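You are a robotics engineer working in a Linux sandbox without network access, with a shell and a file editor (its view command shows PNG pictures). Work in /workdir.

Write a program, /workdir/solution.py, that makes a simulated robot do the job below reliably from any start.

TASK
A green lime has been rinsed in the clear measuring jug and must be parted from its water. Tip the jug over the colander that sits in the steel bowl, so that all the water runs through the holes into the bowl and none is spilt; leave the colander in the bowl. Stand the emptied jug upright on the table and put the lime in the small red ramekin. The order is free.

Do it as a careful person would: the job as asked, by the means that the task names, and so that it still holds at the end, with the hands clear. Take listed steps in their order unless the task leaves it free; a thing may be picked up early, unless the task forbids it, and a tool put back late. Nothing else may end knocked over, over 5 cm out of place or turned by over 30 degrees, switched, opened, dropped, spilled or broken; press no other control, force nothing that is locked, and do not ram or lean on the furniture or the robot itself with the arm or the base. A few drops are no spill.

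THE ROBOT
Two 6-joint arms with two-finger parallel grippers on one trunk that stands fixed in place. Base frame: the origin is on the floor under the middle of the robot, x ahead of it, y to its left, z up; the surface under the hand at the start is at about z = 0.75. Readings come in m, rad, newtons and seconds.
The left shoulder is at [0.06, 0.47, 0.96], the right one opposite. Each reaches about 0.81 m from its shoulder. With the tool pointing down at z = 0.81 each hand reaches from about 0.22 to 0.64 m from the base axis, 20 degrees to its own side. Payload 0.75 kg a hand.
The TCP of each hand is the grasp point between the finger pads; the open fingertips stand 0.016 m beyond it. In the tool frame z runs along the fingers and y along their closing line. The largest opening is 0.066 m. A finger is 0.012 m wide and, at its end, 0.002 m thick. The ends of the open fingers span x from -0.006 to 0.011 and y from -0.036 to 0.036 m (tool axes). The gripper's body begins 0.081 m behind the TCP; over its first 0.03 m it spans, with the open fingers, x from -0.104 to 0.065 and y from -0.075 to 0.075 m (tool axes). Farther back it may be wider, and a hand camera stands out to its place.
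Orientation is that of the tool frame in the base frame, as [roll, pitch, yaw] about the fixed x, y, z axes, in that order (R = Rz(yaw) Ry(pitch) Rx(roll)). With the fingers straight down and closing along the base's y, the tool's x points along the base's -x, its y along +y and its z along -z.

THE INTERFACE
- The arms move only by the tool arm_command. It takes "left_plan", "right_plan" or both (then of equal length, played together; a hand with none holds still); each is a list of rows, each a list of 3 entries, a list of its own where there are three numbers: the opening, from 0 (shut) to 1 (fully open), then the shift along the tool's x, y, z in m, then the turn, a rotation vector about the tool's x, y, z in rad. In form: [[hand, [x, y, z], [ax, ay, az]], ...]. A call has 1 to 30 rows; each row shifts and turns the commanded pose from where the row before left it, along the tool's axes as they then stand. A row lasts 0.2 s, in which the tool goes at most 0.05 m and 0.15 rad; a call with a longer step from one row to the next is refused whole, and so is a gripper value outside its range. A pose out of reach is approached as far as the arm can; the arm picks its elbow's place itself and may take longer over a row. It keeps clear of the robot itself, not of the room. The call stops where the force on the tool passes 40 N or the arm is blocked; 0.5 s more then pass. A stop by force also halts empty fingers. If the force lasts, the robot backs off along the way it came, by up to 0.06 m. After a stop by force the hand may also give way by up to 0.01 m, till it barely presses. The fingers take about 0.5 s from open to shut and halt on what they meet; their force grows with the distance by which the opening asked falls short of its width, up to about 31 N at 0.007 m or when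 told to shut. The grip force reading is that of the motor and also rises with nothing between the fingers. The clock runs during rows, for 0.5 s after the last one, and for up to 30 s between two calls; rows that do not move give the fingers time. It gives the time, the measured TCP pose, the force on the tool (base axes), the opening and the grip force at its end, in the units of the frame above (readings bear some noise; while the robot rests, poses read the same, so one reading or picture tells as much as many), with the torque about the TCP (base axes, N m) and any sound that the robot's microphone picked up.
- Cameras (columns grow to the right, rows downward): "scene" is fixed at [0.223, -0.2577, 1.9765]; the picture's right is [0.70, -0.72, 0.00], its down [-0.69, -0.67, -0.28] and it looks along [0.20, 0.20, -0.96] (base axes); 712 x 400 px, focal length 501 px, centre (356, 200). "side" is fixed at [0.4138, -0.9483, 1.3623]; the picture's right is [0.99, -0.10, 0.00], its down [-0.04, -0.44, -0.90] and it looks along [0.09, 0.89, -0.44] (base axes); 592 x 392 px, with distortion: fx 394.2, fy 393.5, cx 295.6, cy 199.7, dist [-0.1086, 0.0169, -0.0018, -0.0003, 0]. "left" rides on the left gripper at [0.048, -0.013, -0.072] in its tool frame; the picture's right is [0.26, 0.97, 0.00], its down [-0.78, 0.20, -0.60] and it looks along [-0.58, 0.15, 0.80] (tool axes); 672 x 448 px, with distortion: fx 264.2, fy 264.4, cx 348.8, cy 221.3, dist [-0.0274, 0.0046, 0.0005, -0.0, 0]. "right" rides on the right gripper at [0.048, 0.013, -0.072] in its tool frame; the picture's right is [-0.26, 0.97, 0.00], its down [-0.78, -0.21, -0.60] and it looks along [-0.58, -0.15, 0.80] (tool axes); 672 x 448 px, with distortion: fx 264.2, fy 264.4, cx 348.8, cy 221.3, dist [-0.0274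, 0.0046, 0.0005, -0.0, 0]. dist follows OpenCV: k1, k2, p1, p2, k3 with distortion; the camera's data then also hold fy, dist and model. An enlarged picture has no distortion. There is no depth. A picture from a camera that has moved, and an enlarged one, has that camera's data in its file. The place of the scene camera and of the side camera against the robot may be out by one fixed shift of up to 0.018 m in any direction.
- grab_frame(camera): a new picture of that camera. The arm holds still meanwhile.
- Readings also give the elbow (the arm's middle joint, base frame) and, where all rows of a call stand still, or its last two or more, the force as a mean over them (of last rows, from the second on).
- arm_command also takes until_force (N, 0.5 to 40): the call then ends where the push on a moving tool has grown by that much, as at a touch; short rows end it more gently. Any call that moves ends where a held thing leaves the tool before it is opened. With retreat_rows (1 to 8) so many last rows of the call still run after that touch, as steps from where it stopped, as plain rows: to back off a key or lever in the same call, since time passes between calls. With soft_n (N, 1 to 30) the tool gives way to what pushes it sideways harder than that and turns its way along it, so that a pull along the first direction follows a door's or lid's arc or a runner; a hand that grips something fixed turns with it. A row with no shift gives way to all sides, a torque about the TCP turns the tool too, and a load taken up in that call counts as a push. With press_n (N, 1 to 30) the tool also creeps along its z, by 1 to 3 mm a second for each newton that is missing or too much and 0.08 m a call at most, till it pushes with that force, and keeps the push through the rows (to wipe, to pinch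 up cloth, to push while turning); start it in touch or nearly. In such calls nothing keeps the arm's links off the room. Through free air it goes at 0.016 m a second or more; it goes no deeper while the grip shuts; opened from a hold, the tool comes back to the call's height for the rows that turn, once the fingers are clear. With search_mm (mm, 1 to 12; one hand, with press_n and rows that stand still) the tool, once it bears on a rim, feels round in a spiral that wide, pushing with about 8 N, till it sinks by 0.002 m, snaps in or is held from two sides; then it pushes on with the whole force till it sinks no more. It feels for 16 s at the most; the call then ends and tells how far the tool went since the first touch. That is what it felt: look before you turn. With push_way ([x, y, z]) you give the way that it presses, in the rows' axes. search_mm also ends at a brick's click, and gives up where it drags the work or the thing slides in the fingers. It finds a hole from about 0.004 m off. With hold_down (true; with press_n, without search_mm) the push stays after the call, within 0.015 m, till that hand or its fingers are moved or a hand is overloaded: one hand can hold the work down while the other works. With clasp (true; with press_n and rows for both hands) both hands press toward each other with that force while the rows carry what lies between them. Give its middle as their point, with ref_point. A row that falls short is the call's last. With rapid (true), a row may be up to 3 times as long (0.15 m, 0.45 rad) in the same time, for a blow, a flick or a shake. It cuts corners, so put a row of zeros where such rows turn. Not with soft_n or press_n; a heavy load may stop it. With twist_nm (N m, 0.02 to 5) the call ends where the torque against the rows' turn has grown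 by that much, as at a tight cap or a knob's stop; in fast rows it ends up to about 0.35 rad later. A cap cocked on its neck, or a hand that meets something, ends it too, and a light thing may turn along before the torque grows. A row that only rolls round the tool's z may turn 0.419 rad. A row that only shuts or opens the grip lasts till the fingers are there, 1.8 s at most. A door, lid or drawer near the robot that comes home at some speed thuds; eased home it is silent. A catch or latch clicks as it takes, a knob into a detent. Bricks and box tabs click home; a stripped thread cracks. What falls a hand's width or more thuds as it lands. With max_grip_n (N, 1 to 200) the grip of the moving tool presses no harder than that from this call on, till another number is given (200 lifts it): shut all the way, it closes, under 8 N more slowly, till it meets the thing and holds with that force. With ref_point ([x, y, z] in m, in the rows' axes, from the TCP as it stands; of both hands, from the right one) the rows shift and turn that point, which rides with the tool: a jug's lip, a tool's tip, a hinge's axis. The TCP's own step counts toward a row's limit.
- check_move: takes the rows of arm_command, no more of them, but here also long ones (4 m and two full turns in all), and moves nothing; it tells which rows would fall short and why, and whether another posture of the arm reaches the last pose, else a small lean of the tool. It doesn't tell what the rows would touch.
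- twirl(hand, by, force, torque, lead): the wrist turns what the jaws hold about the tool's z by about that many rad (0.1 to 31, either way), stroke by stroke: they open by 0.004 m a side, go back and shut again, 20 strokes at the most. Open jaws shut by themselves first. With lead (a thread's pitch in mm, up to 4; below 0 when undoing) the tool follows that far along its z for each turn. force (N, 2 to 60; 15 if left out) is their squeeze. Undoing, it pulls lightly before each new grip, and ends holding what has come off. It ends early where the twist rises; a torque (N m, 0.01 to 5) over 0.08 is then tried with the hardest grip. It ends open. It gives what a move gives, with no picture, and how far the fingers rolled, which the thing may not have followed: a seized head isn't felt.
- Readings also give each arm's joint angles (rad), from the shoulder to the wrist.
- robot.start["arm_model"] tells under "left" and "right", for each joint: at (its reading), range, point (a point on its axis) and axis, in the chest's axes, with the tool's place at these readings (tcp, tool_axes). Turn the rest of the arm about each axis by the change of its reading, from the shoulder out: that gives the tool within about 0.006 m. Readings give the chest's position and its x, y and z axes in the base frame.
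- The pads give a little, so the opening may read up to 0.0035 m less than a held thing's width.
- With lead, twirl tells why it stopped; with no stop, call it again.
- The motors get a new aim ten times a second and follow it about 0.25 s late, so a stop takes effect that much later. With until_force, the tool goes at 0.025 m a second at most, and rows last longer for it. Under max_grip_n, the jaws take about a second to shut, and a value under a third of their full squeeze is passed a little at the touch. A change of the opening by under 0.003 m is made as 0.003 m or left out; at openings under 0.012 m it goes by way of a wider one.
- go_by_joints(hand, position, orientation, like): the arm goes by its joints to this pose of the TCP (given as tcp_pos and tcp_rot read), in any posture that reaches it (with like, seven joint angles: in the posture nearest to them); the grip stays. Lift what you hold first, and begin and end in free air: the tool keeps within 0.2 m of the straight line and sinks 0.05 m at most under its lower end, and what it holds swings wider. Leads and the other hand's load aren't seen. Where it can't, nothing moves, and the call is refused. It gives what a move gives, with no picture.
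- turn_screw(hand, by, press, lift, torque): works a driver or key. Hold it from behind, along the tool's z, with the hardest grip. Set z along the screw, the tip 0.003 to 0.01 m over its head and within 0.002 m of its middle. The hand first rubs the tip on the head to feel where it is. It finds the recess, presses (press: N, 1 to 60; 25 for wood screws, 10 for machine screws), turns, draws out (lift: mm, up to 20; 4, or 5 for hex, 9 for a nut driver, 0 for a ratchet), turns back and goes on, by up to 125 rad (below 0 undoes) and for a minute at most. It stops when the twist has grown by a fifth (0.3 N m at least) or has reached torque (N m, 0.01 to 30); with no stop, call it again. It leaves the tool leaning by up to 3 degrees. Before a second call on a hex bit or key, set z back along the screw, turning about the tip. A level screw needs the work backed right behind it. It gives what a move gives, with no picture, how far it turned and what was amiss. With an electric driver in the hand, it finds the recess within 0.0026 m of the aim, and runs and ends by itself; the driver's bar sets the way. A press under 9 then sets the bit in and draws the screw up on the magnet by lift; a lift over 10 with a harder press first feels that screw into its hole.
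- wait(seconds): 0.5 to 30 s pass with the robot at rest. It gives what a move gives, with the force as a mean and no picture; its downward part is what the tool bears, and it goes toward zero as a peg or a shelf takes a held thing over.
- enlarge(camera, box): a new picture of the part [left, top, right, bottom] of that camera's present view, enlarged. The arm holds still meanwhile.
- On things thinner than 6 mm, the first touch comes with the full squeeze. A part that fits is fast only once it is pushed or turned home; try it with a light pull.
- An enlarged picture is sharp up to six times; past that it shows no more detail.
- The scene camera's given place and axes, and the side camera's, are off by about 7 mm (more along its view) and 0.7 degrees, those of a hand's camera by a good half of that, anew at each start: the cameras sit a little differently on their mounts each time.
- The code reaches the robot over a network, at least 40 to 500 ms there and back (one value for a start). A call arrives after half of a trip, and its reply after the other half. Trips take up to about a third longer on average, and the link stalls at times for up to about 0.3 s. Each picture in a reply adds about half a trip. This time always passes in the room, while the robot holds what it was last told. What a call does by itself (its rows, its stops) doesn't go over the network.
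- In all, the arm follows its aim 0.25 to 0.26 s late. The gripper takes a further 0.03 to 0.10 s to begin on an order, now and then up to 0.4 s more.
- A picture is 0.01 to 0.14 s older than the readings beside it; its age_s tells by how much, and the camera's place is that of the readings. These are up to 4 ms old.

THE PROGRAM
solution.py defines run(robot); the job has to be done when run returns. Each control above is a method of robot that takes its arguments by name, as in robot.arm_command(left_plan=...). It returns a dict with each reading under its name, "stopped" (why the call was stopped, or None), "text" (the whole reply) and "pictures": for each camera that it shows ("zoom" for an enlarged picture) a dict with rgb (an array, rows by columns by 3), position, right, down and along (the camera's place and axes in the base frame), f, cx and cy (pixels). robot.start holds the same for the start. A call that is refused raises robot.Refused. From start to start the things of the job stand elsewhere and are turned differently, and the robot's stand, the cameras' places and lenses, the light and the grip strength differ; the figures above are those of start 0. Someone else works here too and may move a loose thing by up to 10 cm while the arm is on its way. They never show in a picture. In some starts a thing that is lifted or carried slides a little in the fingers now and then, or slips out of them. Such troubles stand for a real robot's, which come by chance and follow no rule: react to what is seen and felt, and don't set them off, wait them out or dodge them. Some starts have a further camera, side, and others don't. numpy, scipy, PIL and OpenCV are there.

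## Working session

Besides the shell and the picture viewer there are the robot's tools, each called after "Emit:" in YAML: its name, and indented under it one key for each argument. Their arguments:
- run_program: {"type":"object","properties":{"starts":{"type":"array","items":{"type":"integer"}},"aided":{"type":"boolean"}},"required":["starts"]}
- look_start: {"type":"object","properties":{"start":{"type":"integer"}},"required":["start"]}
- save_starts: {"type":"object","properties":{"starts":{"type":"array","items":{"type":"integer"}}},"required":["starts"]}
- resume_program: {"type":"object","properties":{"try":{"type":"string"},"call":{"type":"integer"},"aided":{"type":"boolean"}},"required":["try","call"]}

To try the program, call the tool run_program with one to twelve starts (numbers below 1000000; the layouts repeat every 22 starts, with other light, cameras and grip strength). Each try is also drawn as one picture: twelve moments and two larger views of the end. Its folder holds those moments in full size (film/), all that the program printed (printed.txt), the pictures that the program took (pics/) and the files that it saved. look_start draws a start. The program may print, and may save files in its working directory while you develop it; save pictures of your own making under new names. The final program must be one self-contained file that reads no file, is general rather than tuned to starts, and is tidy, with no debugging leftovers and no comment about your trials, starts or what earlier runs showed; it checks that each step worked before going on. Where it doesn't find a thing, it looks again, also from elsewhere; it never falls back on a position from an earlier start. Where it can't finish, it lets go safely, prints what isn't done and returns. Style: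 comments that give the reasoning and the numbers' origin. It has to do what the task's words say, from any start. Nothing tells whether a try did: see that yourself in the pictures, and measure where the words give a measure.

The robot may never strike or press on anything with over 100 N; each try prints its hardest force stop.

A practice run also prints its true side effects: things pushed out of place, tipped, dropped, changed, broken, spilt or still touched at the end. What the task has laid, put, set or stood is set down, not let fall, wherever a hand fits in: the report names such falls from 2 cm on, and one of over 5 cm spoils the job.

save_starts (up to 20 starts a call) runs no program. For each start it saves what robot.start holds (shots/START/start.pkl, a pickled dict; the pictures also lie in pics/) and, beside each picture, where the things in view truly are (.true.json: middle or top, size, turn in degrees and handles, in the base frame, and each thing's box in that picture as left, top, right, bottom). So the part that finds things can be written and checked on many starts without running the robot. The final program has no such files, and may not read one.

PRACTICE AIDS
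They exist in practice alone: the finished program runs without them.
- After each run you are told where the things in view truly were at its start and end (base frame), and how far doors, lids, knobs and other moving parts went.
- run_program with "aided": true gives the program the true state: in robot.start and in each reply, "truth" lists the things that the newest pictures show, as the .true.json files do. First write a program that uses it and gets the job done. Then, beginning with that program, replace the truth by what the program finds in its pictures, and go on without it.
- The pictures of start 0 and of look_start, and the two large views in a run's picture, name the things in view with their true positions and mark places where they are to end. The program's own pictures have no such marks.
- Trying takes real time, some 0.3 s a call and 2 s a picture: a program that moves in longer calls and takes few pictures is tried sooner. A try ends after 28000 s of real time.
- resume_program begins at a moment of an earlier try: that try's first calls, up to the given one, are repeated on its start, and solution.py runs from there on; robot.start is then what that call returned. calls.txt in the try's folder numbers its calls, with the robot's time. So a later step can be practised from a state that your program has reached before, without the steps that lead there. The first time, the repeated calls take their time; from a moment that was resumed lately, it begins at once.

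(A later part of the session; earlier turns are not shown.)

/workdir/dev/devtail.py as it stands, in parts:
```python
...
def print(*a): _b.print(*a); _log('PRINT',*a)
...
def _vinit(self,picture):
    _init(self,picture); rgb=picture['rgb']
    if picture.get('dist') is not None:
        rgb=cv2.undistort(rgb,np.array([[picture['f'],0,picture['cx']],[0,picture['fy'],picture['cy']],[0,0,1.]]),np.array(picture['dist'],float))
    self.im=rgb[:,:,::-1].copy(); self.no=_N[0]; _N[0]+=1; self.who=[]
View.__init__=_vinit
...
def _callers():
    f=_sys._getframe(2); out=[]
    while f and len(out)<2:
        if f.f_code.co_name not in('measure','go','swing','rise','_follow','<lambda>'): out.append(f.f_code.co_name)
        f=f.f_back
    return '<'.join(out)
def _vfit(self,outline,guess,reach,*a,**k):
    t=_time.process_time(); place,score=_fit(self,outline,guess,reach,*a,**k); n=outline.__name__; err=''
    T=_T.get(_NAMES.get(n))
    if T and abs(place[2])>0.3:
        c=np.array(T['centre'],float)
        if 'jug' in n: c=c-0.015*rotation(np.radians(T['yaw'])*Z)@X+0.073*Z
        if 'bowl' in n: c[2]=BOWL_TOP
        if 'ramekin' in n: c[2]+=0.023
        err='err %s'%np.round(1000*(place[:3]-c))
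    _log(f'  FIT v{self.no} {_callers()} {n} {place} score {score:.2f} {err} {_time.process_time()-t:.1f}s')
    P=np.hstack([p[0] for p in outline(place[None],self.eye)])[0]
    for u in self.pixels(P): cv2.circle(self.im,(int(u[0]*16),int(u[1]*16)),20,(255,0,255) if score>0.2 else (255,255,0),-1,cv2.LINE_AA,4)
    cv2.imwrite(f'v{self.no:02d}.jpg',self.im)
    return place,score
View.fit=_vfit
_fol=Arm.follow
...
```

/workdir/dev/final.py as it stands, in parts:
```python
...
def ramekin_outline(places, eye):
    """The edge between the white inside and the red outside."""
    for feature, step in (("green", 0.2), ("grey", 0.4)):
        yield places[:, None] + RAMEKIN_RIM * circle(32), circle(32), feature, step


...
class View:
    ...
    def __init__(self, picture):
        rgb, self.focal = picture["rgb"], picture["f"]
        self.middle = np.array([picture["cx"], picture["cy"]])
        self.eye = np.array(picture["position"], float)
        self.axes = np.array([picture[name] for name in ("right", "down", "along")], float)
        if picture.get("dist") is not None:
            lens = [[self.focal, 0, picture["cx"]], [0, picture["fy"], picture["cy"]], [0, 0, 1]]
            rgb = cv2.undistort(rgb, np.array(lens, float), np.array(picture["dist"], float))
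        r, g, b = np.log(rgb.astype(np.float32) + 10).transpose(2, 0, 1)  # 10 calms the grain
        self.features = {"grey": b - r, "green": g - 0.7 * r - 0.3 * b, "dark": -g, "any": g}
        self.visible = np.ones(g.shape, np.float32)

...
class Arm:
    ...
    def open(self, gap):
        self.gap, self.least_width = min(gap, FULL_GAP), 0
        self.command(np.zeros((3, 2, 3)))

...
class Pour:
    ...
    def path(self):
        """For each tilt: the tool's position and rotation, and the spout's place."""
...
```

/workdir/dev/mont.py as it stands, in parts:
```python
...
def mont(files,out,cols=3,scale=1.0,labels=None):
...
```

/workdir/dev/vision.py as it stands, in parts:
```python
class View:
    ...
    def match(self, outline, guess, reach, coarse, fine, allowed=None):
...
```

```bash
cd /workdir; cat dev/mont.py; python - <<'E'
import sys; sys.path.insert(0,'dev')
from mont import mont
import cv2
ims=[cv2.imread(f'runs/010_start{s}/v{n:02d}.jpg')[:,:,::-1] for s,n in [(0,20),(1,20),(0,8),(0,9),(0,10),(0,16)]]
mont(ims,'/tmp/m.png',3,0.9)
E
grep -n "FIT" runs/010_start1/log.txt | cut -c1-200
```

```text
import sys,cv2,numpy as np
def mont(files,out,cols=3,scale=1.0,labels=None):
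    ims=[cv2.imread(f) if isinstance(f,str) else f for f in files]
    ims=[cv2.resize(i,None,fx=scale,fy=scale,interpolation=cv2.INTER_AREA) for i in ims]
    h=max(i.shape[0] for i in ims);w=max(i.shape[1] for i in ims)
    rows=(len(ims)+cols-1)//cols
    M=np.zeros((rows*h,cols*w,3),np.uint8)
    for k,i in enumerate(ims):
        i=i.copy()
        lab=labels[k] if labels else (files[k][-28:] if isinstance(files[k],str) else str(k))
        cv2.putText(i,str(lab),(4,14),0,0.45,(0,255,255),1)
        M[k//cols*h:k//cols*h+i.shape[0],k%cols*w:k%cols*w+i.shape[1]]=i
    cv2.imwrite(out,M)
if __name__=='__main__':
    mont(sys.argv[4:],sys.argv[1],int(sys.argv[2]),float(sys.argv[3]))
1:  FIT v0 calibrate<__init__ finger_outline [ 0.     -0.0005 -0.003 ] score 0.56  0.0s
2:  FIT v1 calibrate<__init__ finger_outline [-0.001  -0.0015 -0.001 ] score 0.70  0.0s
8:  FIT v2 find<survey bowl_outline [0.407 0.075 0.875] score 0.62 err [-13.  -7.   0.] 0.1s
10:  FIT v3 find<survey bowl_outline [0.404 0.078 0.875] score 0.89 err [-16.  -4.   0.] 0.0s
12:  FIT v4 find<survey ramekin_outline [0.225  0.3625 0.796 ] score 0.53 err [-20.  -6.   0.] 0.4s
14:  FIT v5 find<survey ramekin_outline [0.228  0.3625 0.796 ] score 0.82 err [-17.  -6.   0.] 0.0s
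16:  FIT v6 find<drain full_jug_outline [ 0.36  -0.208  0.895] score 0.42 err [-20. -10.   0.] 0.3s
18:  FIT v7 find<drain full_jug_outline [ 0.36  -0.205  0.895] score 0.40 err [-20.  -7.   0.] 0.0s
19:  FIT v7 drain<attempt jug_outline [ 0.363 -0.205  0.895 -1.575] score 0.28 err [-17.  -7.   0.] 0.0s
23:  FIT v8 calibrate<look finger_outline [-0.001  -0.0015 -0.0005] score 0.60  0.0s
24:  FIT v8 drain<attempt bowl_outline [0.42  0.086 0.879] score 0.43 err [0. 4. 4.] 0.0s
28:  FIT v9 calibrate<look finger_outline [-0.0015 -0.002   0.0005] score 0.58  0.0s
29:  FIT v9 look_into_jug<drain jug_outline [ 0.391  -0.1985  0.892 ] score 0.41 err [11. -1. -3.] 0.1s
30:  FIT v9 lime_near<look_into_jug lime_outline [ 0.391 -0.201  0.773] score 0.64 err [11. -3. -4.] 0.0s
34:  FIT v10 calibrate<look finger_outline [-0.001  -0.0015 -0.0005] score 0.57  0.0s
35:  FIT v10 take_jug<drain jug_outline [ 0.388  -0.1955  0.895 ] score 0.28 err [8. 3. 0.] 0.1s
54:  FIT v14 tip_jug<drain bowl_outline [0.4055 0.078  0.875 ] score 0.58 err [-14.  -4.   0.] 0.0s
92:  FIT v16 calibrate<look finger_outline [-0.0015 -0.002   0.001 ] score 0.58  0.0s
93:  FIT v16 look_into_jug<drain jug_outline [ 0.3985 -0.1925  0.892 ] score 0.44 err [10.  0. -3.] 0.1s
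94:  FIT v16 lime_near<look_into_jug lime_outline [ 0.3735 -0.2125  0.773 ] score 0.10 err [ -62. -306.  -34.] 0.0s
98:  FIT v17 find<survey bowl_outline [0.407 0.078 0.875] score 0.62 err [-13.  -4.   0.] 0.1s
100:  FIT v18 find<survey bowl_outline [0.404 0.078 0.875] score 0.88 err [-16.  -4.   0.] 0.0s
102:  FIT v19 find<survey ramekin_outline [0.225  0.3625 0.796 ] score 0.53 err [-20.  -6.   0.] 0.4s
104:  FIT v20 find<survey ramekin_outline [0.228  0.3625 0.796 ] score 0.82 err [-17.  -6.   0.] 0.0s
105:  FIT v20 lime_near<lime_in lime_outline [0.238  0.3675 0.78  ] score 0.36 err [-197.  274.  -27.] 0.0s
```

View /tmp/m.png

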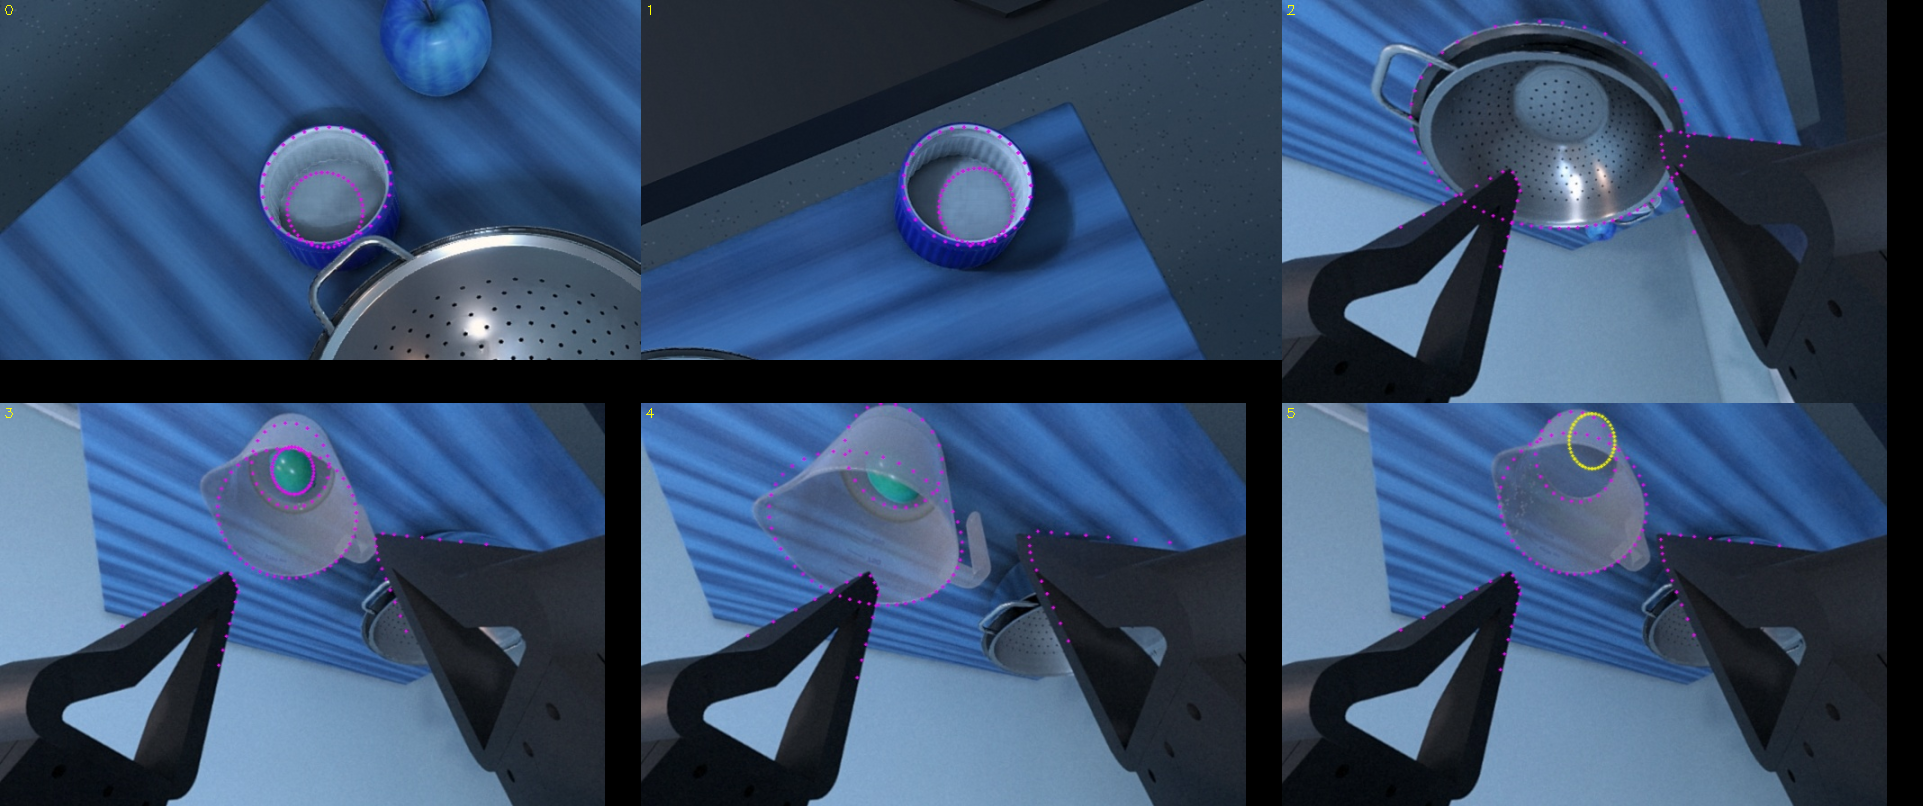

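```bash
cd /workdir; ls runs/010_start0/pics | head -80 | tr '\n' ' '; python dev/mont.py /tmp/m.png 2 1.4 runs/010_start0/v09.jpg runs/010_start0/v10.jpg runs/010_start1/v09.jpg runs/010_start1/v10.jpg; cat dev/common.py
```

```text
000_left.json 000_left.png 000_right.json 000_right.png 000_scene.json 000_scene.png 000_side.json 000_side.png 004_scene.json 004_scene.png 005_zoom.json 005_zoom.png 006_scene.json 006_scene.png 007_zoom.json 007_zoom.png 008_scene.json 008_scene.png 009_zoom.json 009_zoom.png 012_right.json 012_right.png 014_right.json 014_right.png 017_right.json 017_right.png 023_right.json 023_right.png 027_right.json 027_right.png 028_scene.json 028_scene.png 029_zoom.json 029_zoom.png 037_right.json 037_right.png 053_right.json 053_right.png 056_scene.json 056_scene.png 057_zoom.json 057_zoom.png 058_scene.json 058_scene.png 059_zoom.json 059_zoom.png import json,pickle,glob,sys,cv2,numpy as np
def load(s):
    d=pickle.load(open(f'/workdir/shots/{s}/start.pkl','rb'))
    T={};B={}
    for f in glob.glob(f'/workdir/shots/{s}/pics/*.true.json'):
        cam=f.split('000_')[1].split('.')[0];B[cam]={}
        for t in json.load(open(f))['things']:
            T[t['name']]=t
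            if 'box' in t: B[cam][t['name']]=t['box']
    return d,T,B
def loadpic(f):
    c=json.load(open(f.replace('.png','.json')))
    for k in('position','right','down','along','dist'):
        if k in c: c[k]=np.array(c[k],float)
    c['rgb']=cv2.imread(f)[:,:,::-1].copy(); return c
def project(c,P):
    d=np.atleast_2d(P)-c['position']; z=d@c['along']; x=d@c['right']/z; y=d@c['down']/z
    if 'dist' in c:
        k1,k2,p1,p2,k3=c['dist']; r2=x*x+y*y; g=1+k1*r2+k2*r2**2+k3*r2**3
        x,y=x*g+2*p1*x*y+p2*(r2+2*x*x), y*g+p1*(r2+2*y*y)+2*p2*x*y
    return np.stack([c['cx']+c['f']*x,c['cy']+c.get('fy',c['f'])*y],-1)
def dpics(run,tag=None):
    out=[]
    for f in sorted(glob.glob(f'/workdir/runs/{run}*/d_*.pkl')):
        t=f.split('/')[-1][5:-4]
        if tag is None or t in ([tag] if isinstance(tag,str) else tag):
            d=pickle.load(open(f,'rb')); d['rgb']=cv2.imdecode(d['png'],1)[:,:,::-1].copy(); d['tag']=t; d['run']=f.split('/')[-2]; d['file']=f; out.append(d)
    return out
```

View /tmp/m.png

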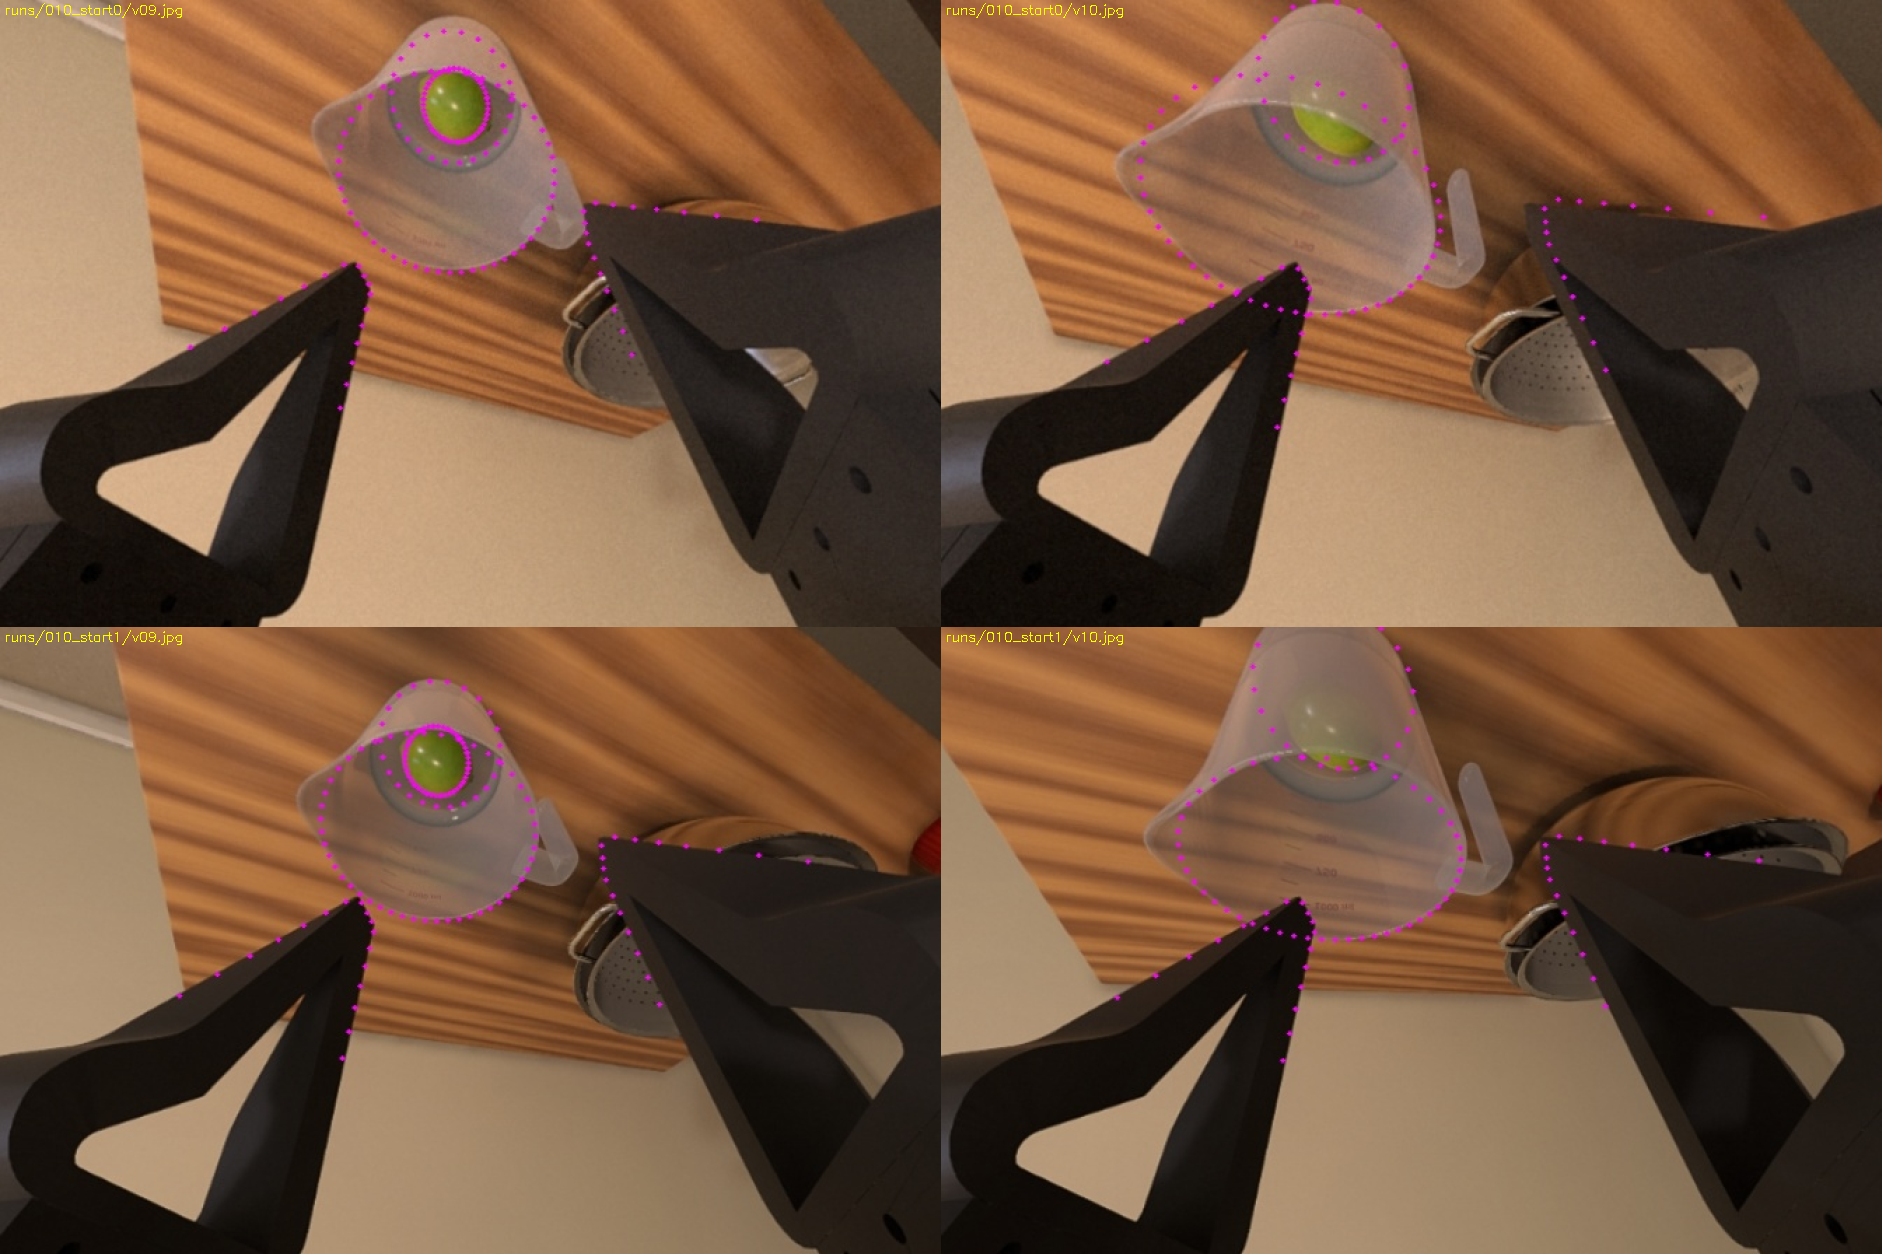

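```bash
cd /workdir; python - <<'E'
s=open('dev/final.py').read()
s=s.replace('''for feature, step in (("green", 0.2), ("grey", 0.4)):''','''for feature, step in (("not red", 0.2), ("grey", 0.4)):''')
s=s.replace('''        self.features = {"grey": b - r, "green": g - 0.7 * r - 0.3 * b, "dark": -g, "any": g}
''','''        hue = g - 0.7 * r - 0.3 * b  # about 0 for the table and for all that is grey
        self.features = {"grey": b - r, "green": np.maximum(hue, 0), "not red": hue, "dark": -g,
                         "any": g}
''')
open('dev/final.py','w').write(s)
s=open('dev/devtail.py').read()
# also keep each fit's inputs for offline replay
s=s.replace("""    cv2.imwrite(f'v{self.no:02d}.jpg',self.im)
""","""    cv2.imwrite(f'v{self.no:02d}.jpg',self.im)
    with open('fits.pkl','ab') as f: _pk.dump(dict(no=self.no,who=_callers(),outline=n,guess=np.array(guess,float),reach=reach,a=a,k=k,place=place,score=score,eye=self.eye,axes=self.axes,focal=self.focal,middle=self.middle,visible=cv2.imencode('.png',(self.visible*255).astype(np.uint8))[1],png=self.png,truth=dict(_T)),f)
""")
s=s.replace("self.no=_N[0];","self.png=cv2.imencode('.jpg',self.im,[cv2.IMWRITE_JPEG_QUALITY,98,cv2.IMWRITE_JPEG_SAMPLING_FACTOR,cv2.IMWRITE_JPEG_SAMPLING_FACTOR_444])[1]; self.no=_N[0];")
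open('dev/devtail.py','w').write(s)
E
cat dev/final.py dev/devtail.py > solution.py; python -c "import solution,cv2; print(cv2.IMWRITE_JPEG_SAMPLING_FACTOR_444)"
```

```text
1118481
```

Emit:
run_program:
  starts: [0,1,2,3,4,5,6,7,8,9,10,11]
  aided: true

```text
start 0: the program ran to its end; ended at 191 s after 114 calls; force stops 0; side effects: none; picture: runs/011_start0/film.png
truly, at the start (base frame, m): measuring jug middle [0.38, -0.178, 0.822], turned 90.0 degrees; steel mixing bowl middle [0.42, 0.087, 0.812], turned 90.0 degrees; side table top top [0.52, 0.03, 0.75], turned 90.0 degrees; lime middle [0.38, -0.193, 0.777], turned 90.0 degrees; ramekin middle [0.467, 0.321, 0.773], turned -117.0 degrees; colander middle [0.42, 0.087, 0.824], turned 90.0 degrees
truly, at the end (base frame, m): measuring jug middle [0.387, -0.148, 0.822], turned 96.0 degrees; steel mixing bowl middle [0.42, 0.087, 0.812], turned 90.0 degrees; side table top top [0.52, 0.03, 0.75], turned 90.0 degrees; lime middle [0.383, -0.186, 0.775], turned 159.0 degrees; ramekin middle [0.467, 0.321, 0.773], turned -117.0 degrees
Setback: the lime is nowhere to be seen.
Setback: the lime is nowhere to be seen.
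Setback: the lime is nowhere to be seen.
Setback: the lime is nowhere to be seen.
Not done: putting the lime in the ramekin.

start 1: the program ran to its end; ended at 146 s after 74 calls; force stops 0; side effects: none; picture: runs/011_start1/film.png
truly, at the start (base frame, m): measuring jug middle [0.38, -0.183, 0.822], turned 90.0 degrees; steel mixing bowl middle [0.42, 0.082, 0.812], turned 90.0 degrees; side table top top [0.52, 0.03, 0.75], turned 90.0 degrees; lime middle [0.38, -0.198, 0.777], turned 90.0 degrees; ramekin middle [0.245, 0.368, 0.773], turned 94.0 degrees; colander middle [0.42, 0.082, 0.824], turned 90.0 degrees
truly, at the end (base frame, m): measuring jug middle [0.383, -0.178, 0.822], turned 92.0 degrees; steel mixing bowl middle [0.42, 0.082, 0.812], turned 90.0 degrees; side table top top [0.52, 0.03, 0.75], turned 90.0 degrees; lime middle [0.245, 0.369, 0.781], turned -9.0 degrees; ramekin middle [0.247, 0.37, 0.773], turned 95.0 degrees
Done.

start 2: the program ran to its end; ended at 118 s after 75 calls; force stops 0; side effects: none; picture: runs/011_start2/film.png
truly, at the start (base frame, m): measuring jug middle [0.384, -0.235, 0.822], turned 90.0 degrees; steel mixing bowl middle [0.424, 0.03, 0.812], turned 90.0 degrees; side table top top [0.47, 0.03, 0.75], turned 90.0 degrees; lime middle [0.384, -0.25, 0.777], turned 90.0 degrees; ramekin middle [0.324, 0.422, 0.773], turned 104.0 degrees; colander middle [0.424, 0.03, 0.824], turned 90.0 degrees
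truly, at the end (base frame, m): measuring jug middle [0.39, -0.227, 0.822], turned 99.0 degrees; steel mixing bowl middle [0.424, 0.03, 0.812], turned 90.0 degrees; side table top top [0.47, 0.03, 0.75], turned 90.0 degrees; lime middle [0.32, 0.429, 0.781], turned 174.0 degrees; ramekin middle [0.324, 0.422, 0.773], turned 104.0 degrees
Done.

start 3: the program ran to its end; ended at 249 s after 169 calls; force stops 0; side effects: none; picture: runs/011_start3/film.png
truly, at the start (base frame, m): measuring jug middle [0.38, -0.327, 0.822], turned 90.0 degrees; steel mixing bowl middle [0.42, -0.062, 0.812], turned 90.0 degrees; side table top top [0.52, 0.03, 0.75], turned 90.0 degrees; lime middle [0.38, -0.342, 0.777], turned 90.0 degrees; ramekin middle [0.345, 0.181, 0.773], turned -146.0 degrees; colander middle [0.42, -0.062, 0.824], turned 90.0 degrees
truly, at the end (base frame, m): measuring jug middle [0.386, -0.336, 0.822], turned 85.0 degrees; steel mixing bowl middle [0.42, -0.062, 0.812], turned 90.0 degrees; side table top top [0.52, 0.03, 0.75], turned 90.0 degrees; lime middle [0.39, -0.371, 0.778], turned -172.0 degrees; ramekin middle [0.345, 0.181, 0.773], turned -146.0 degrees
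Setback: the lime is still in the jug.
Setback: the jug is nowhere to be seen.
Setback: the jug is nowhere to be seen.
Setback: the jug is nowhere to be seen.
Setback: the lime is nowhere to be seen.
Setback: the lime is nowhere to be seen.
Setback: the lime is nowhere to be seen.
Setback: the lime is nowhere to be seen.
Not done: emptying the jug over the colander and standing it upright; putting the lime in the ramekin.

start 4: the program ran to its end; ended at 119 s after 73 calls; force stops 0; side effects: none; picture: runs/011_start4/film.png
truly, at the start (base frame, m): measuring jug middle [0.38, -0.189, 0.822], turned 90.0 degrees; steel mixing bowl middle [0.42, 0.076, 0.812], turned 90.0 degrees; side table top top [0.52, -0.02, 0.75], turned 90.0 degrees; lime middle [0.38, -0.204, 0.777], turned 90.0 degrees; ramekin middle [0.428, 0.294, 0.773], turned 171.0 degrees; colander middle [0.42, 0.076, 0.824], turned 90.0 degrees
truly, at the end (base frame, m): measuring jug middle [0.386, -0.18, 0.822], turned 94.0 degrees; steel mixing bowl middle [0.42, 0.075, 0.812], turned 90.0 degrees; side table top top [0.52, -0.02, 0.75], turned 90.0 degrees; lime middle [0.425, 0.287, 0.779], turned -59.0 degrees; ramekin middle [0.425, 0.291, 0.773], turned 170.0 degrees
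Done.

start 5: the program ran to its end; ended at 305 s after 157 calls; force stops 0; side effects: lime was dropped, not set down; picture: runs/011_start5/film.png
truly, at the start (base frame, m): measuring jug middle [0.467, -0.235, 0.822], turned 90.0 degrees; steel mixing bowl middle [0.507, 0.03, 0.812], turned 90.0 degrees; side table top top [0.47, 0.03, 0.75], turned 90.0 degrees; lime middle [0.467, -0.25, 0.777], turned 90.0 degrees; ramekin middle [0.473, 0.385, 0.773], turned 25.0 degrees; colander middle [0.507, 0.03, 0.824], turned 90.0 degrees
truly, at the end (base frame, m): measuring jug middle [0.468, -0.24, 0.822], turned 85.0 degrees; steel mixing bowl middle [0.507, 0.03, 0.812], turned 90.0 degrees; side table top top [0.47, 0.03, 0.75], turned 90.0 degrees; lime middle [0.474, 0.377, 0.781], turned 147.0 degrees; ramekin middle [0.471, 0.386, 0.773], turned 24.0 degrees
Setback: the lime is still in the jug.
Setback: the lime is still in the jug.
Done.

start 6: the program ran to its end; ended at 136 s after 74 calls; force stops 0; side effects: none; picture: runs/011_start6/film.png
truly, at the start (base frame, m): measuring jug middle [0.482, -0.185, 0.822], turned 90.0 degrees; steel mixing bowl middle [0.522, 0.08, 0.812], turned 90.0 degrees; side table top top [0.47, 0.08, 0.75], turned 90.0 degrees; lime middle [0.482, -0.2, 0.777], turned 90.0 degrees; ramekin middle [0.47, 0.429, 0.773], turned -99.0 degrees; colander middle [0.522, 0.08, 0.824], turned 90.0 degrees
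truly, at the end (base frame, m): measuring jug middle [0.49, -0.167, 0.822], turned 106.0 degrees; steel mixing bowl middle [0.522, 0.08, 0.812], turned 90.0 degrees; side table top top [0.47, 0.08, 0.75], turned 90.0 degrees; lime middle [0.469, 0.429, 0.781], turned 170.0 degrees; ramekin middle [0.47, 0.427, 0.773], turned -99.0 degrees
Done.

start 7: the program ran to its end; ended at 115 s after 74 calls; force stops 0; side effects: none; picture: runs/011_start7/film.png
truly, at the start (base frame, m): measuring jug middle [0.38, -0.11, 0.822], turned 90.0 degrees; steel mixing bowl middle [0.42, 0.155, 0.812], turned 90.0 degrees; side table top top [0.52, 0.03, 0.75], turned 90.0 degrees; lime middle [0.38, -0.125, 0.777], turned 90.0 degrees; ramekin middle [0.481, 0.408, 0.773], turned -165.0 degrees; colander middle [0.42, 0.155, 0.824], turned 90.0 degrees
truly, at the end (base frame, m): measuring jug middle [0.38, -0.106, 0.822], turned 92.0 degrees; steel mixing bowl middle [0.42, 0.155, 0.812], turned 90.0 degrees; side table top top [0.52, 0.03, 0.75], turned 90.0 degrees; lime middle [0.478, 0.398, 0.781], turned -62.0 degrees; ramekin middle [0.479, 0.408, 0.773], turned -164.0 degrees
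Done.

start 8: the program ran to its end; ended at 144 s after 92 calls; force stops 0; side effects: none; picture: runs/011_start8/film.png
truly, at the start (base frame, m): measuring jug middle [0.43, -0.252, 0.822], turned 90.0 degrees; steel mixing bowl middle [0.47, 0.013, 0.812], turned 90.0 degrees; lime middle [0.43, -0.267, 0.777], turned 90.0 degrees; ramekin middle [0.315, 0.249, 0.773], turned -92.0 degrees; colander middle [0.47, 0.013, 0.824], turned 90.0 degrees
truly, at the end (base frame, m): measuring jug middle [0.412, -0.219, 0.822], turned 89.0 degrees; steel mixing bowl middle [0.47, 0.013, 0.812], turned 90.0 degrees; side table top top [0.57, 0.08, 0.75], turned 90.0 degrees; lime middle [0.307, 0.255, 0.781], turned 141.0 degrees; ramekin middle [0.314, 0.252, 0.773], turned -93.0 degrees
Setback: the right hand lost what it held.
Done.

start 9: the program ran to its end; ended at 131 s after 74 calls; force stops 0; side effects: lime was dropped, not set down; picture: runs/011_start9/film.png
truly, at the start (base frame, m): measuring jug middle [0.38, -0.116, 0.822], turned 90.0 degrees; steel mixing bowl middle [0.42, 0.149, 0.812], turned 90.0 degrees; side table top top [0.52, 0.03, 0.75], turned 90.0 degrees; lime middle [0.38, -0.131, 0.777], turned 90.0 degrees; ramekin middle [0.437, 0.379, 0.773], turned 24.0 degrees; colander middle [0.42, 0.149, 0.824], turned 90.0 degrees
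truly, at the end (base frame, m): measuring jug middle [0.382, -0.099, 0.822], turned 113.0 degrees; steel mixing bowl middle [0.42, 0.149, 0.812], turned 90.0 degrees; side table top top [0.52, 0.03, 0.75], turned 90.0 degrees; lime middle [0.438, 0.381, 0.78], turned 117.0 degrees; ramekin middle [0.434, 0.38, 0.773], turned 25.0 degrees
Done.

start 10: the program ran to its end; ended at 125 s after 75 calls; force stops 0; side effects: none; picture: runs/011_start10/film.png
truly, at the start (base frame, m): measuring jug middle [0.431, -0.285, 0.822], turned 90.0 degrees; steel mixing bowl middle [0.471, -0.02, 0.812], turned 90.0 degrees; side table top top [0.67, -0.02, 0.75], turned 90.0 degrees; lime middle [0.431, -0.3, 0.777], turned 90.0 degrees; ramekin middle [0.491, 0.294, 0.773], turned -54.0 degrees; colander middle [0.471, -0.02, 0.824], turned 90.0 degrees
truly, at the end (base frame, m): measuring jug middle [0.435, -0.274, 0.822], turned 99.0 degrees; steel mixing bowl middle [0.471, -0.02, 0.812], turned 90.0 degrees; side table top top [0.67, -0.02, 0.75], turned 90.0 degrees; lime middle [0.484, 0.3, 0.779], turned -32.0 degrees; ramekin middle [0.491, 0.294, 0.773], turned -54.0 degrees
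Done.

start 11: the program ran to its end; ended at 148 s after 75 calls; force stops 0; side effects: none; picture: runs/011_start11/film.png
truly, at the start (base frame, m): measuring jug middle [0.541, -0.185, 0.822], turned 90.0 degrees; steel mixing bowl middle [0.581, 0.08, 0.812], turned 90.0 degrees; side table top top [0.52, 0.08, 0.75], turned 90.0 degrees; lime middle [0.541, -0.2, 0.777], turned 90.0 degrees; ramekin middle [0.606, 0.326, 0.773], turned 147.0 degrees
truly, at the end (base frame, m): measuring jug middle [0.544, -0.187, 0.822], turned 79.0 degrees; steel mixing bowl middle [0.581, 0.08, 0.812], turned 90.0 degrees; side table top top [0.52, 0.08, 0.75], turned 90.0 degrees; lime middle [0.602, 0.329, 0.779], turned 150.0 degrees; ramekin middle [0.606, 0.327, 0.773], turned 149.0 degrees
Done.
```

```bash
cd /workdir; cat > dev/lg.py <<'E'
import sys,re
# compact log: run, from, to pattern
f=f'/workdir/runs/{sys.argv[1]}/log.txt'; keys=sys.argv[2].split(',') if len(sys.argv)>2 else ['measuri','lime']
t0=float(sys.argv[3]) if len(sys.argv)>3 else 0; t1=float(sys.argv[4]) if len(sys.argv)>4 else 1e9
t=0;last=None
for l in open(f):
    l=l.rstrip()
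    m=re.match(r't=([\d.]+)',l)
    if m: t=float(m.group(1))
    if l.startswith('  TRUE'):
        d=eval(l[7:]); d={k:v for k,v in d.items() if k in keys}
        if d==last: continue
        last=d; l='     T '+' '.join(f'{k[:3]}{v[0]} y{v[1]:.0f} t{v[2]}' for k,v in d.items())
    if 'calibrate' in l or 'find<survey' in l: continue
    l=re.sub(r' +',' ',l); l=re.sub(r' [\d.]+s$','',l)
    if t0<=t<=t1: print(l[:190])
E
python dev/lg.py 011_start0 measuri,lime 10 85 | grep -v "stand_jug<drain p" 
```

```text
t=14.8 r look_down<drain p=[0.3191 0.0186 0.9858] e=[-0.2 1.1 2.8] [ 1.7 -0.1 0. ] sag=[1. 2. 3.] D=0.532 F=25 w=0.066
 FIT v8 drain<attempt bowl_outline [0.421 0.076 0.869] score 0.53 err [ 1. -11. -6.]
t=18.1 r look_into_jug<drain p=[ 0.3381 -0.2064 1.0148] e=[ 0. -4.2 0.2] [-0.6 -0.3 -0. ] sag=[ 1. -2. 3.] D=0.428 F=18 w=0.066
 FIT v9 look_into_jug<drain jug_outline [ 0.37 -0.2025 0.8965] score 0.37 err [-10. -10. 2.]
 FIT v9 lime_near<look_into_jug lime_outline [ 0.37 -0.1975 0.7775] score 0.59 err [-10. -5. 0.]
t=20.0 r take_jug<drain p=[ 0.2963 -0.1929 0.9695] e=[ 1. 1.8 -3.3] [ 0.2 0.1 -0.1] sag=[ 1. -0. 1.] D=0.339 F=16 w=0.066
 FIT v10 take_jug<drain jug_outline [ 0.382 -0.201 0.8845] score 0.22 err [ 2. -8. -10.]
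t=21.8 r take_jug<drain p=[ 0.3267 -0.1728 0.8985] e=[1.5 0.1 1.3] [ 0.2 -0.1 0.1] sag=[ 3. -0. 2.] D=0.339 F=16 w=0.066
t=23.3 r take_jug<drain p=[ 0.3433 -0.1587 0.8543] e=[0.6 0.1 0.2] [ 0.3 0.1 -0.3] sag=[ 3. -0. 2.] D=0.346 F=14 w=0.066
 T mea[0.374, -0.182, 0.823] y81 t1 lim[0.381, -0.192, 0.779] y90 t18
 GRIP right 0.0 0.0069 31.0
 T mea[0.372, -0.184, 0.845] y80 t1 lim[0.381, -0.192, 0.8] y91 t28
t=26.8 r take_jug<drain p=[ 0.3437 -0.1593 0.8789] e=[0.2 0.7 5.6] [ 0.1 -0.6 0.3] sag=[3. 1. 6.] D=0.354 F=16 w=0.0071
 T mea[0.372, -0.184, 0.845] y80 t1 lim[0.382, -0.192, 0.8] y92 t30
 DEPTH 0.030 -> 0.036 gate 0.058 [ 40. 65. 125.]
 T mea[0.375, -0.184, 0.987] y80 t1 lim[0.386, -0.193, 0.942] y91 t28
t=28.9 r tip_jug<drain p=[ 0.3454 -0.1583 1.0198] e=[-1.5 -0.3 1.2] [0. 0. 0.4] sag=[2. 0. 7.] D=0.415 F=15 w=0.0071
 T mea[0.37, 0.153, 1.002] y65 t46 lim[0.368, 0.158, 0.95] y77 t40
t=32.9 r tip_jug<drain p=[0.3561 0.147 1.0554] e=[-2.3 -0.8 7.8] [ 1.6 0.3 -0.7] sag=[-0. -0. 13.] D=0.570 F=34 w=0.0062
 T mea[0.371, 0.154, 1.002] y65 t46 lim[0.369, 0.16, 0.951] y79 t38
 DEPTH 0.036 -> 0.033 gate 0.060 [ 40. 65. 125.]
 T mea[0.371, 0.154, 1.003] y65 t46 lim[0.368, 0.159, 0.95] y80 t37
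 T mea[0.371, 0.154, 1.003] y65 t46 lim[0.369, 0.16, 0.951] y81 t36
 FIT v14 tip_jug<drain bowl_outline [0.419 0.096 0.875] score 0.43 err [-1. 9. 0.]
 T mea[0.412, 0.18, 0.972] y32 t80 lim[0.403, 0.212, 0.931] y74 t48
t=38.0 r tip_jug<drain p=[0.4112 0.145 1.0272] e=[-0.5 -0.7 2.5] [ 0.2 -0.3 0. ] sag=[-1. -1. 15.] D=0.542 F=9 w=0.006
 T mea[0.429, 0.134, 1.028] y-15 t116 lim[0.438, 0.078, 0.947] y-4 t75
t=42.9 r tip_jug<drain p=[0.4393 0.0735 1.0588] e=[ 0.3 -2.4 -3.8] [-0.3 0.1 -0.3] sag=[-0. -3. 12.] D=0.519 F=4 w=0.0055
 T mea[0.429, 0.134, 1.027] y-15 t116 lim[0.438, 0.078, 0.946] y-4 t75
 T mea[0.394, 0.086, 1.007] y76 t32 lim[0.382, 0.081, 0.95] y131 t127
 T mea[0.382, -0.178, 1.004] y86 t12 lim[0.379, -0.208, 0.951] y150 t146
 DEPTH 0.033 -> 0.031 gate 0.061 [ 40. 65. 125.]
 T mea[0.382, -0.174, 0.872] y88 t14 lim[0.381, -0.202, 0.817] y153 t144
 T mea[0.385, -0.172, 0.851] y85 t16 lim[0.382, -0.197, 0.796] y150 t143
 T mea[0.384, -0.17, 0.844] y85 t16 lim[0.381, -0.195, 0.788] y151 t143
 T mea[0.383, -0.17, 0.836] y86 t16 lim[0.38, -0.195, 0.781] y151 t143
 T mea[0.385, -0.169, 0.836] y85 t15 lim[0.381, -0.195, 0.781] y151 t143
 T mea[0.385, -0.168, 0.835] y84 t14 lim[0.382, -0.195, 0.78] y150 t145
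 T mea[0.387, -0.154, 0.829] y87 t7 lim[0.383, -0.189, 0.779] y152 t153
 GRIP right 0.025 0.0253 0.2
 T mea[0.384, -0.154, 0.828] y96 t5 lim[0.382, -0.189, 0.778] y160 t153
 GRIP right 0.066 0.0653 0.2
 T mea[0.387, -0.148, 0.822] y96 t0 lim[0.383, -0.186, 0.775] y159 t158
t=70.9 r look_into_jug<drain p=[ 0.337 -0.2058 1.0048] e=[ 1.1 -1.8 -0.3] [-0.1 0.4 0.1] sag=[ 0. -0. 2.] D=0.423 F=10 w=0.0653
 FIT v16 look_into_jug<drain jug_outline [ 0.391 -0.168 0.886] score 0.36 err [ 2. -5. -9.]
 FIT v16 lime_near<look_into_jug lime_outline [ 0.3785 -0.1955 0.767 ] score 0.19 err [ -5. -10. -8.]
t=74.2 r park<clear p=[ 0.2913 -0.5198 1.1195] e=[-1.3 -0.2 0.5] [-1.2 0.1 -0.1] sag=[-1. -0. 2.] D=0.430 F=10 w=0.0653
 FIT v20 lime_near<lime_in lime_outline [0.455 0.3545 0.78 ] score 0.12 err [ 72. 540. 5.]
 FIT v18 lime_near<take_lime lime_outline [0.3565 0.0385 0.807 ] score 0.12 err [-27. 224. 32.]
 FIT v21 find<take_lime lime_outline [0.4375 0.2775 0.776 ] score 0.15 err [ 54. 464. 1.]
 FIT v22 find<take_lime lime_outline [0.4435 0.2775 0.776 ] score 0.14 err [ 60. 464. 1.]
 FIT v21 find<take_lime lime_outline [0.5025 0.2825 0.776 ] score 0.12 err [119. 468. 1.]
 FIT v23 find<take_lime lime_outline [0.4845 0.2735 0.776 ] score 0.14 err [101. 460. 1.]
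 FIT v21 find<take_lime lime_outline [0.365 0.0425 0.776 ] score 0.12 err [-18. 228. 1.]
 FIT v24 find<take_lime lime_outline [0.362 0.0425 0.776 ] score 0.13 err [-21. 228. 1.]
t=80.1 r lookouts<find p=[ 0.2494 -0.3521 1.1227] e=[ 0.6 2.1 -2.7] [ 0.1 0.3 -0.1] sag=[-0. 1. -0.] D=0.424 F=15 w=0.0653
 FIT v25 find<take_lime lime_outline [0.4275 0.04 0.776 ] score 0.14 err [ 44. 226. 1.]
 FIT v25 find<take_lime lime_outline [0.4125 0.016 0.803 ] score 0.15 err [ 29. 202. 28.]
 FIT v25 find<take_lime lime_outline [0.475 0.0775 0.776 ] score 0.14 err [ 92. 264. 1.]
 FIT v25 find<take_lime lime_outline [0.478 0.0625 0.746 ] score 0.14 err [ 95. 248. -29.]
 FIT v25 find<take_lime lime_outline [0.37 0.0475 0.776 ] score 0.11 err [-13. 233. 1.]
 FIT v25 find<take_lime lime_outline [0.394 0.0175 0.791 ] score 0.14 err [ 11. 204. 16.]
t=84.0 r lookouts<find p=[ 0.2509 -0.1006 1.1171] e=[-0.9 0.6 2.9] [ 0.8 -0.1 -0.1] sag=[-1. 2. 2.] D=0.550 F=24 w=0.0653
 FIT v26 find<take_lime lime_outline [0.46 0.32 0.776] score 0.17 err [ 77. 506. 1.]
 FIT v26 find<take_lime lime_outline [0.457 0.314 0.782] score 0.18 err [ 74. 500. 7.]
 FIT v26 find<take_lime lime_outline [0.415 0.2775 0.776 ] score 0.12 err [ 32. 464. 1.]
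 FIT v26 find<take_lime lime_outline [0.427 0.2955 0.755 ] score 0.14 err [ 44. 482. -20.]
 FIT v26 find<take_lime lime_outline [0.37 0.205 0.776] score 0.12 err [-13. 391. 1.]
 FIT v26 find<take_lime lime_outline [0.358 0.184 0.806] score 0.14 err [-25. 370. 31.]
```

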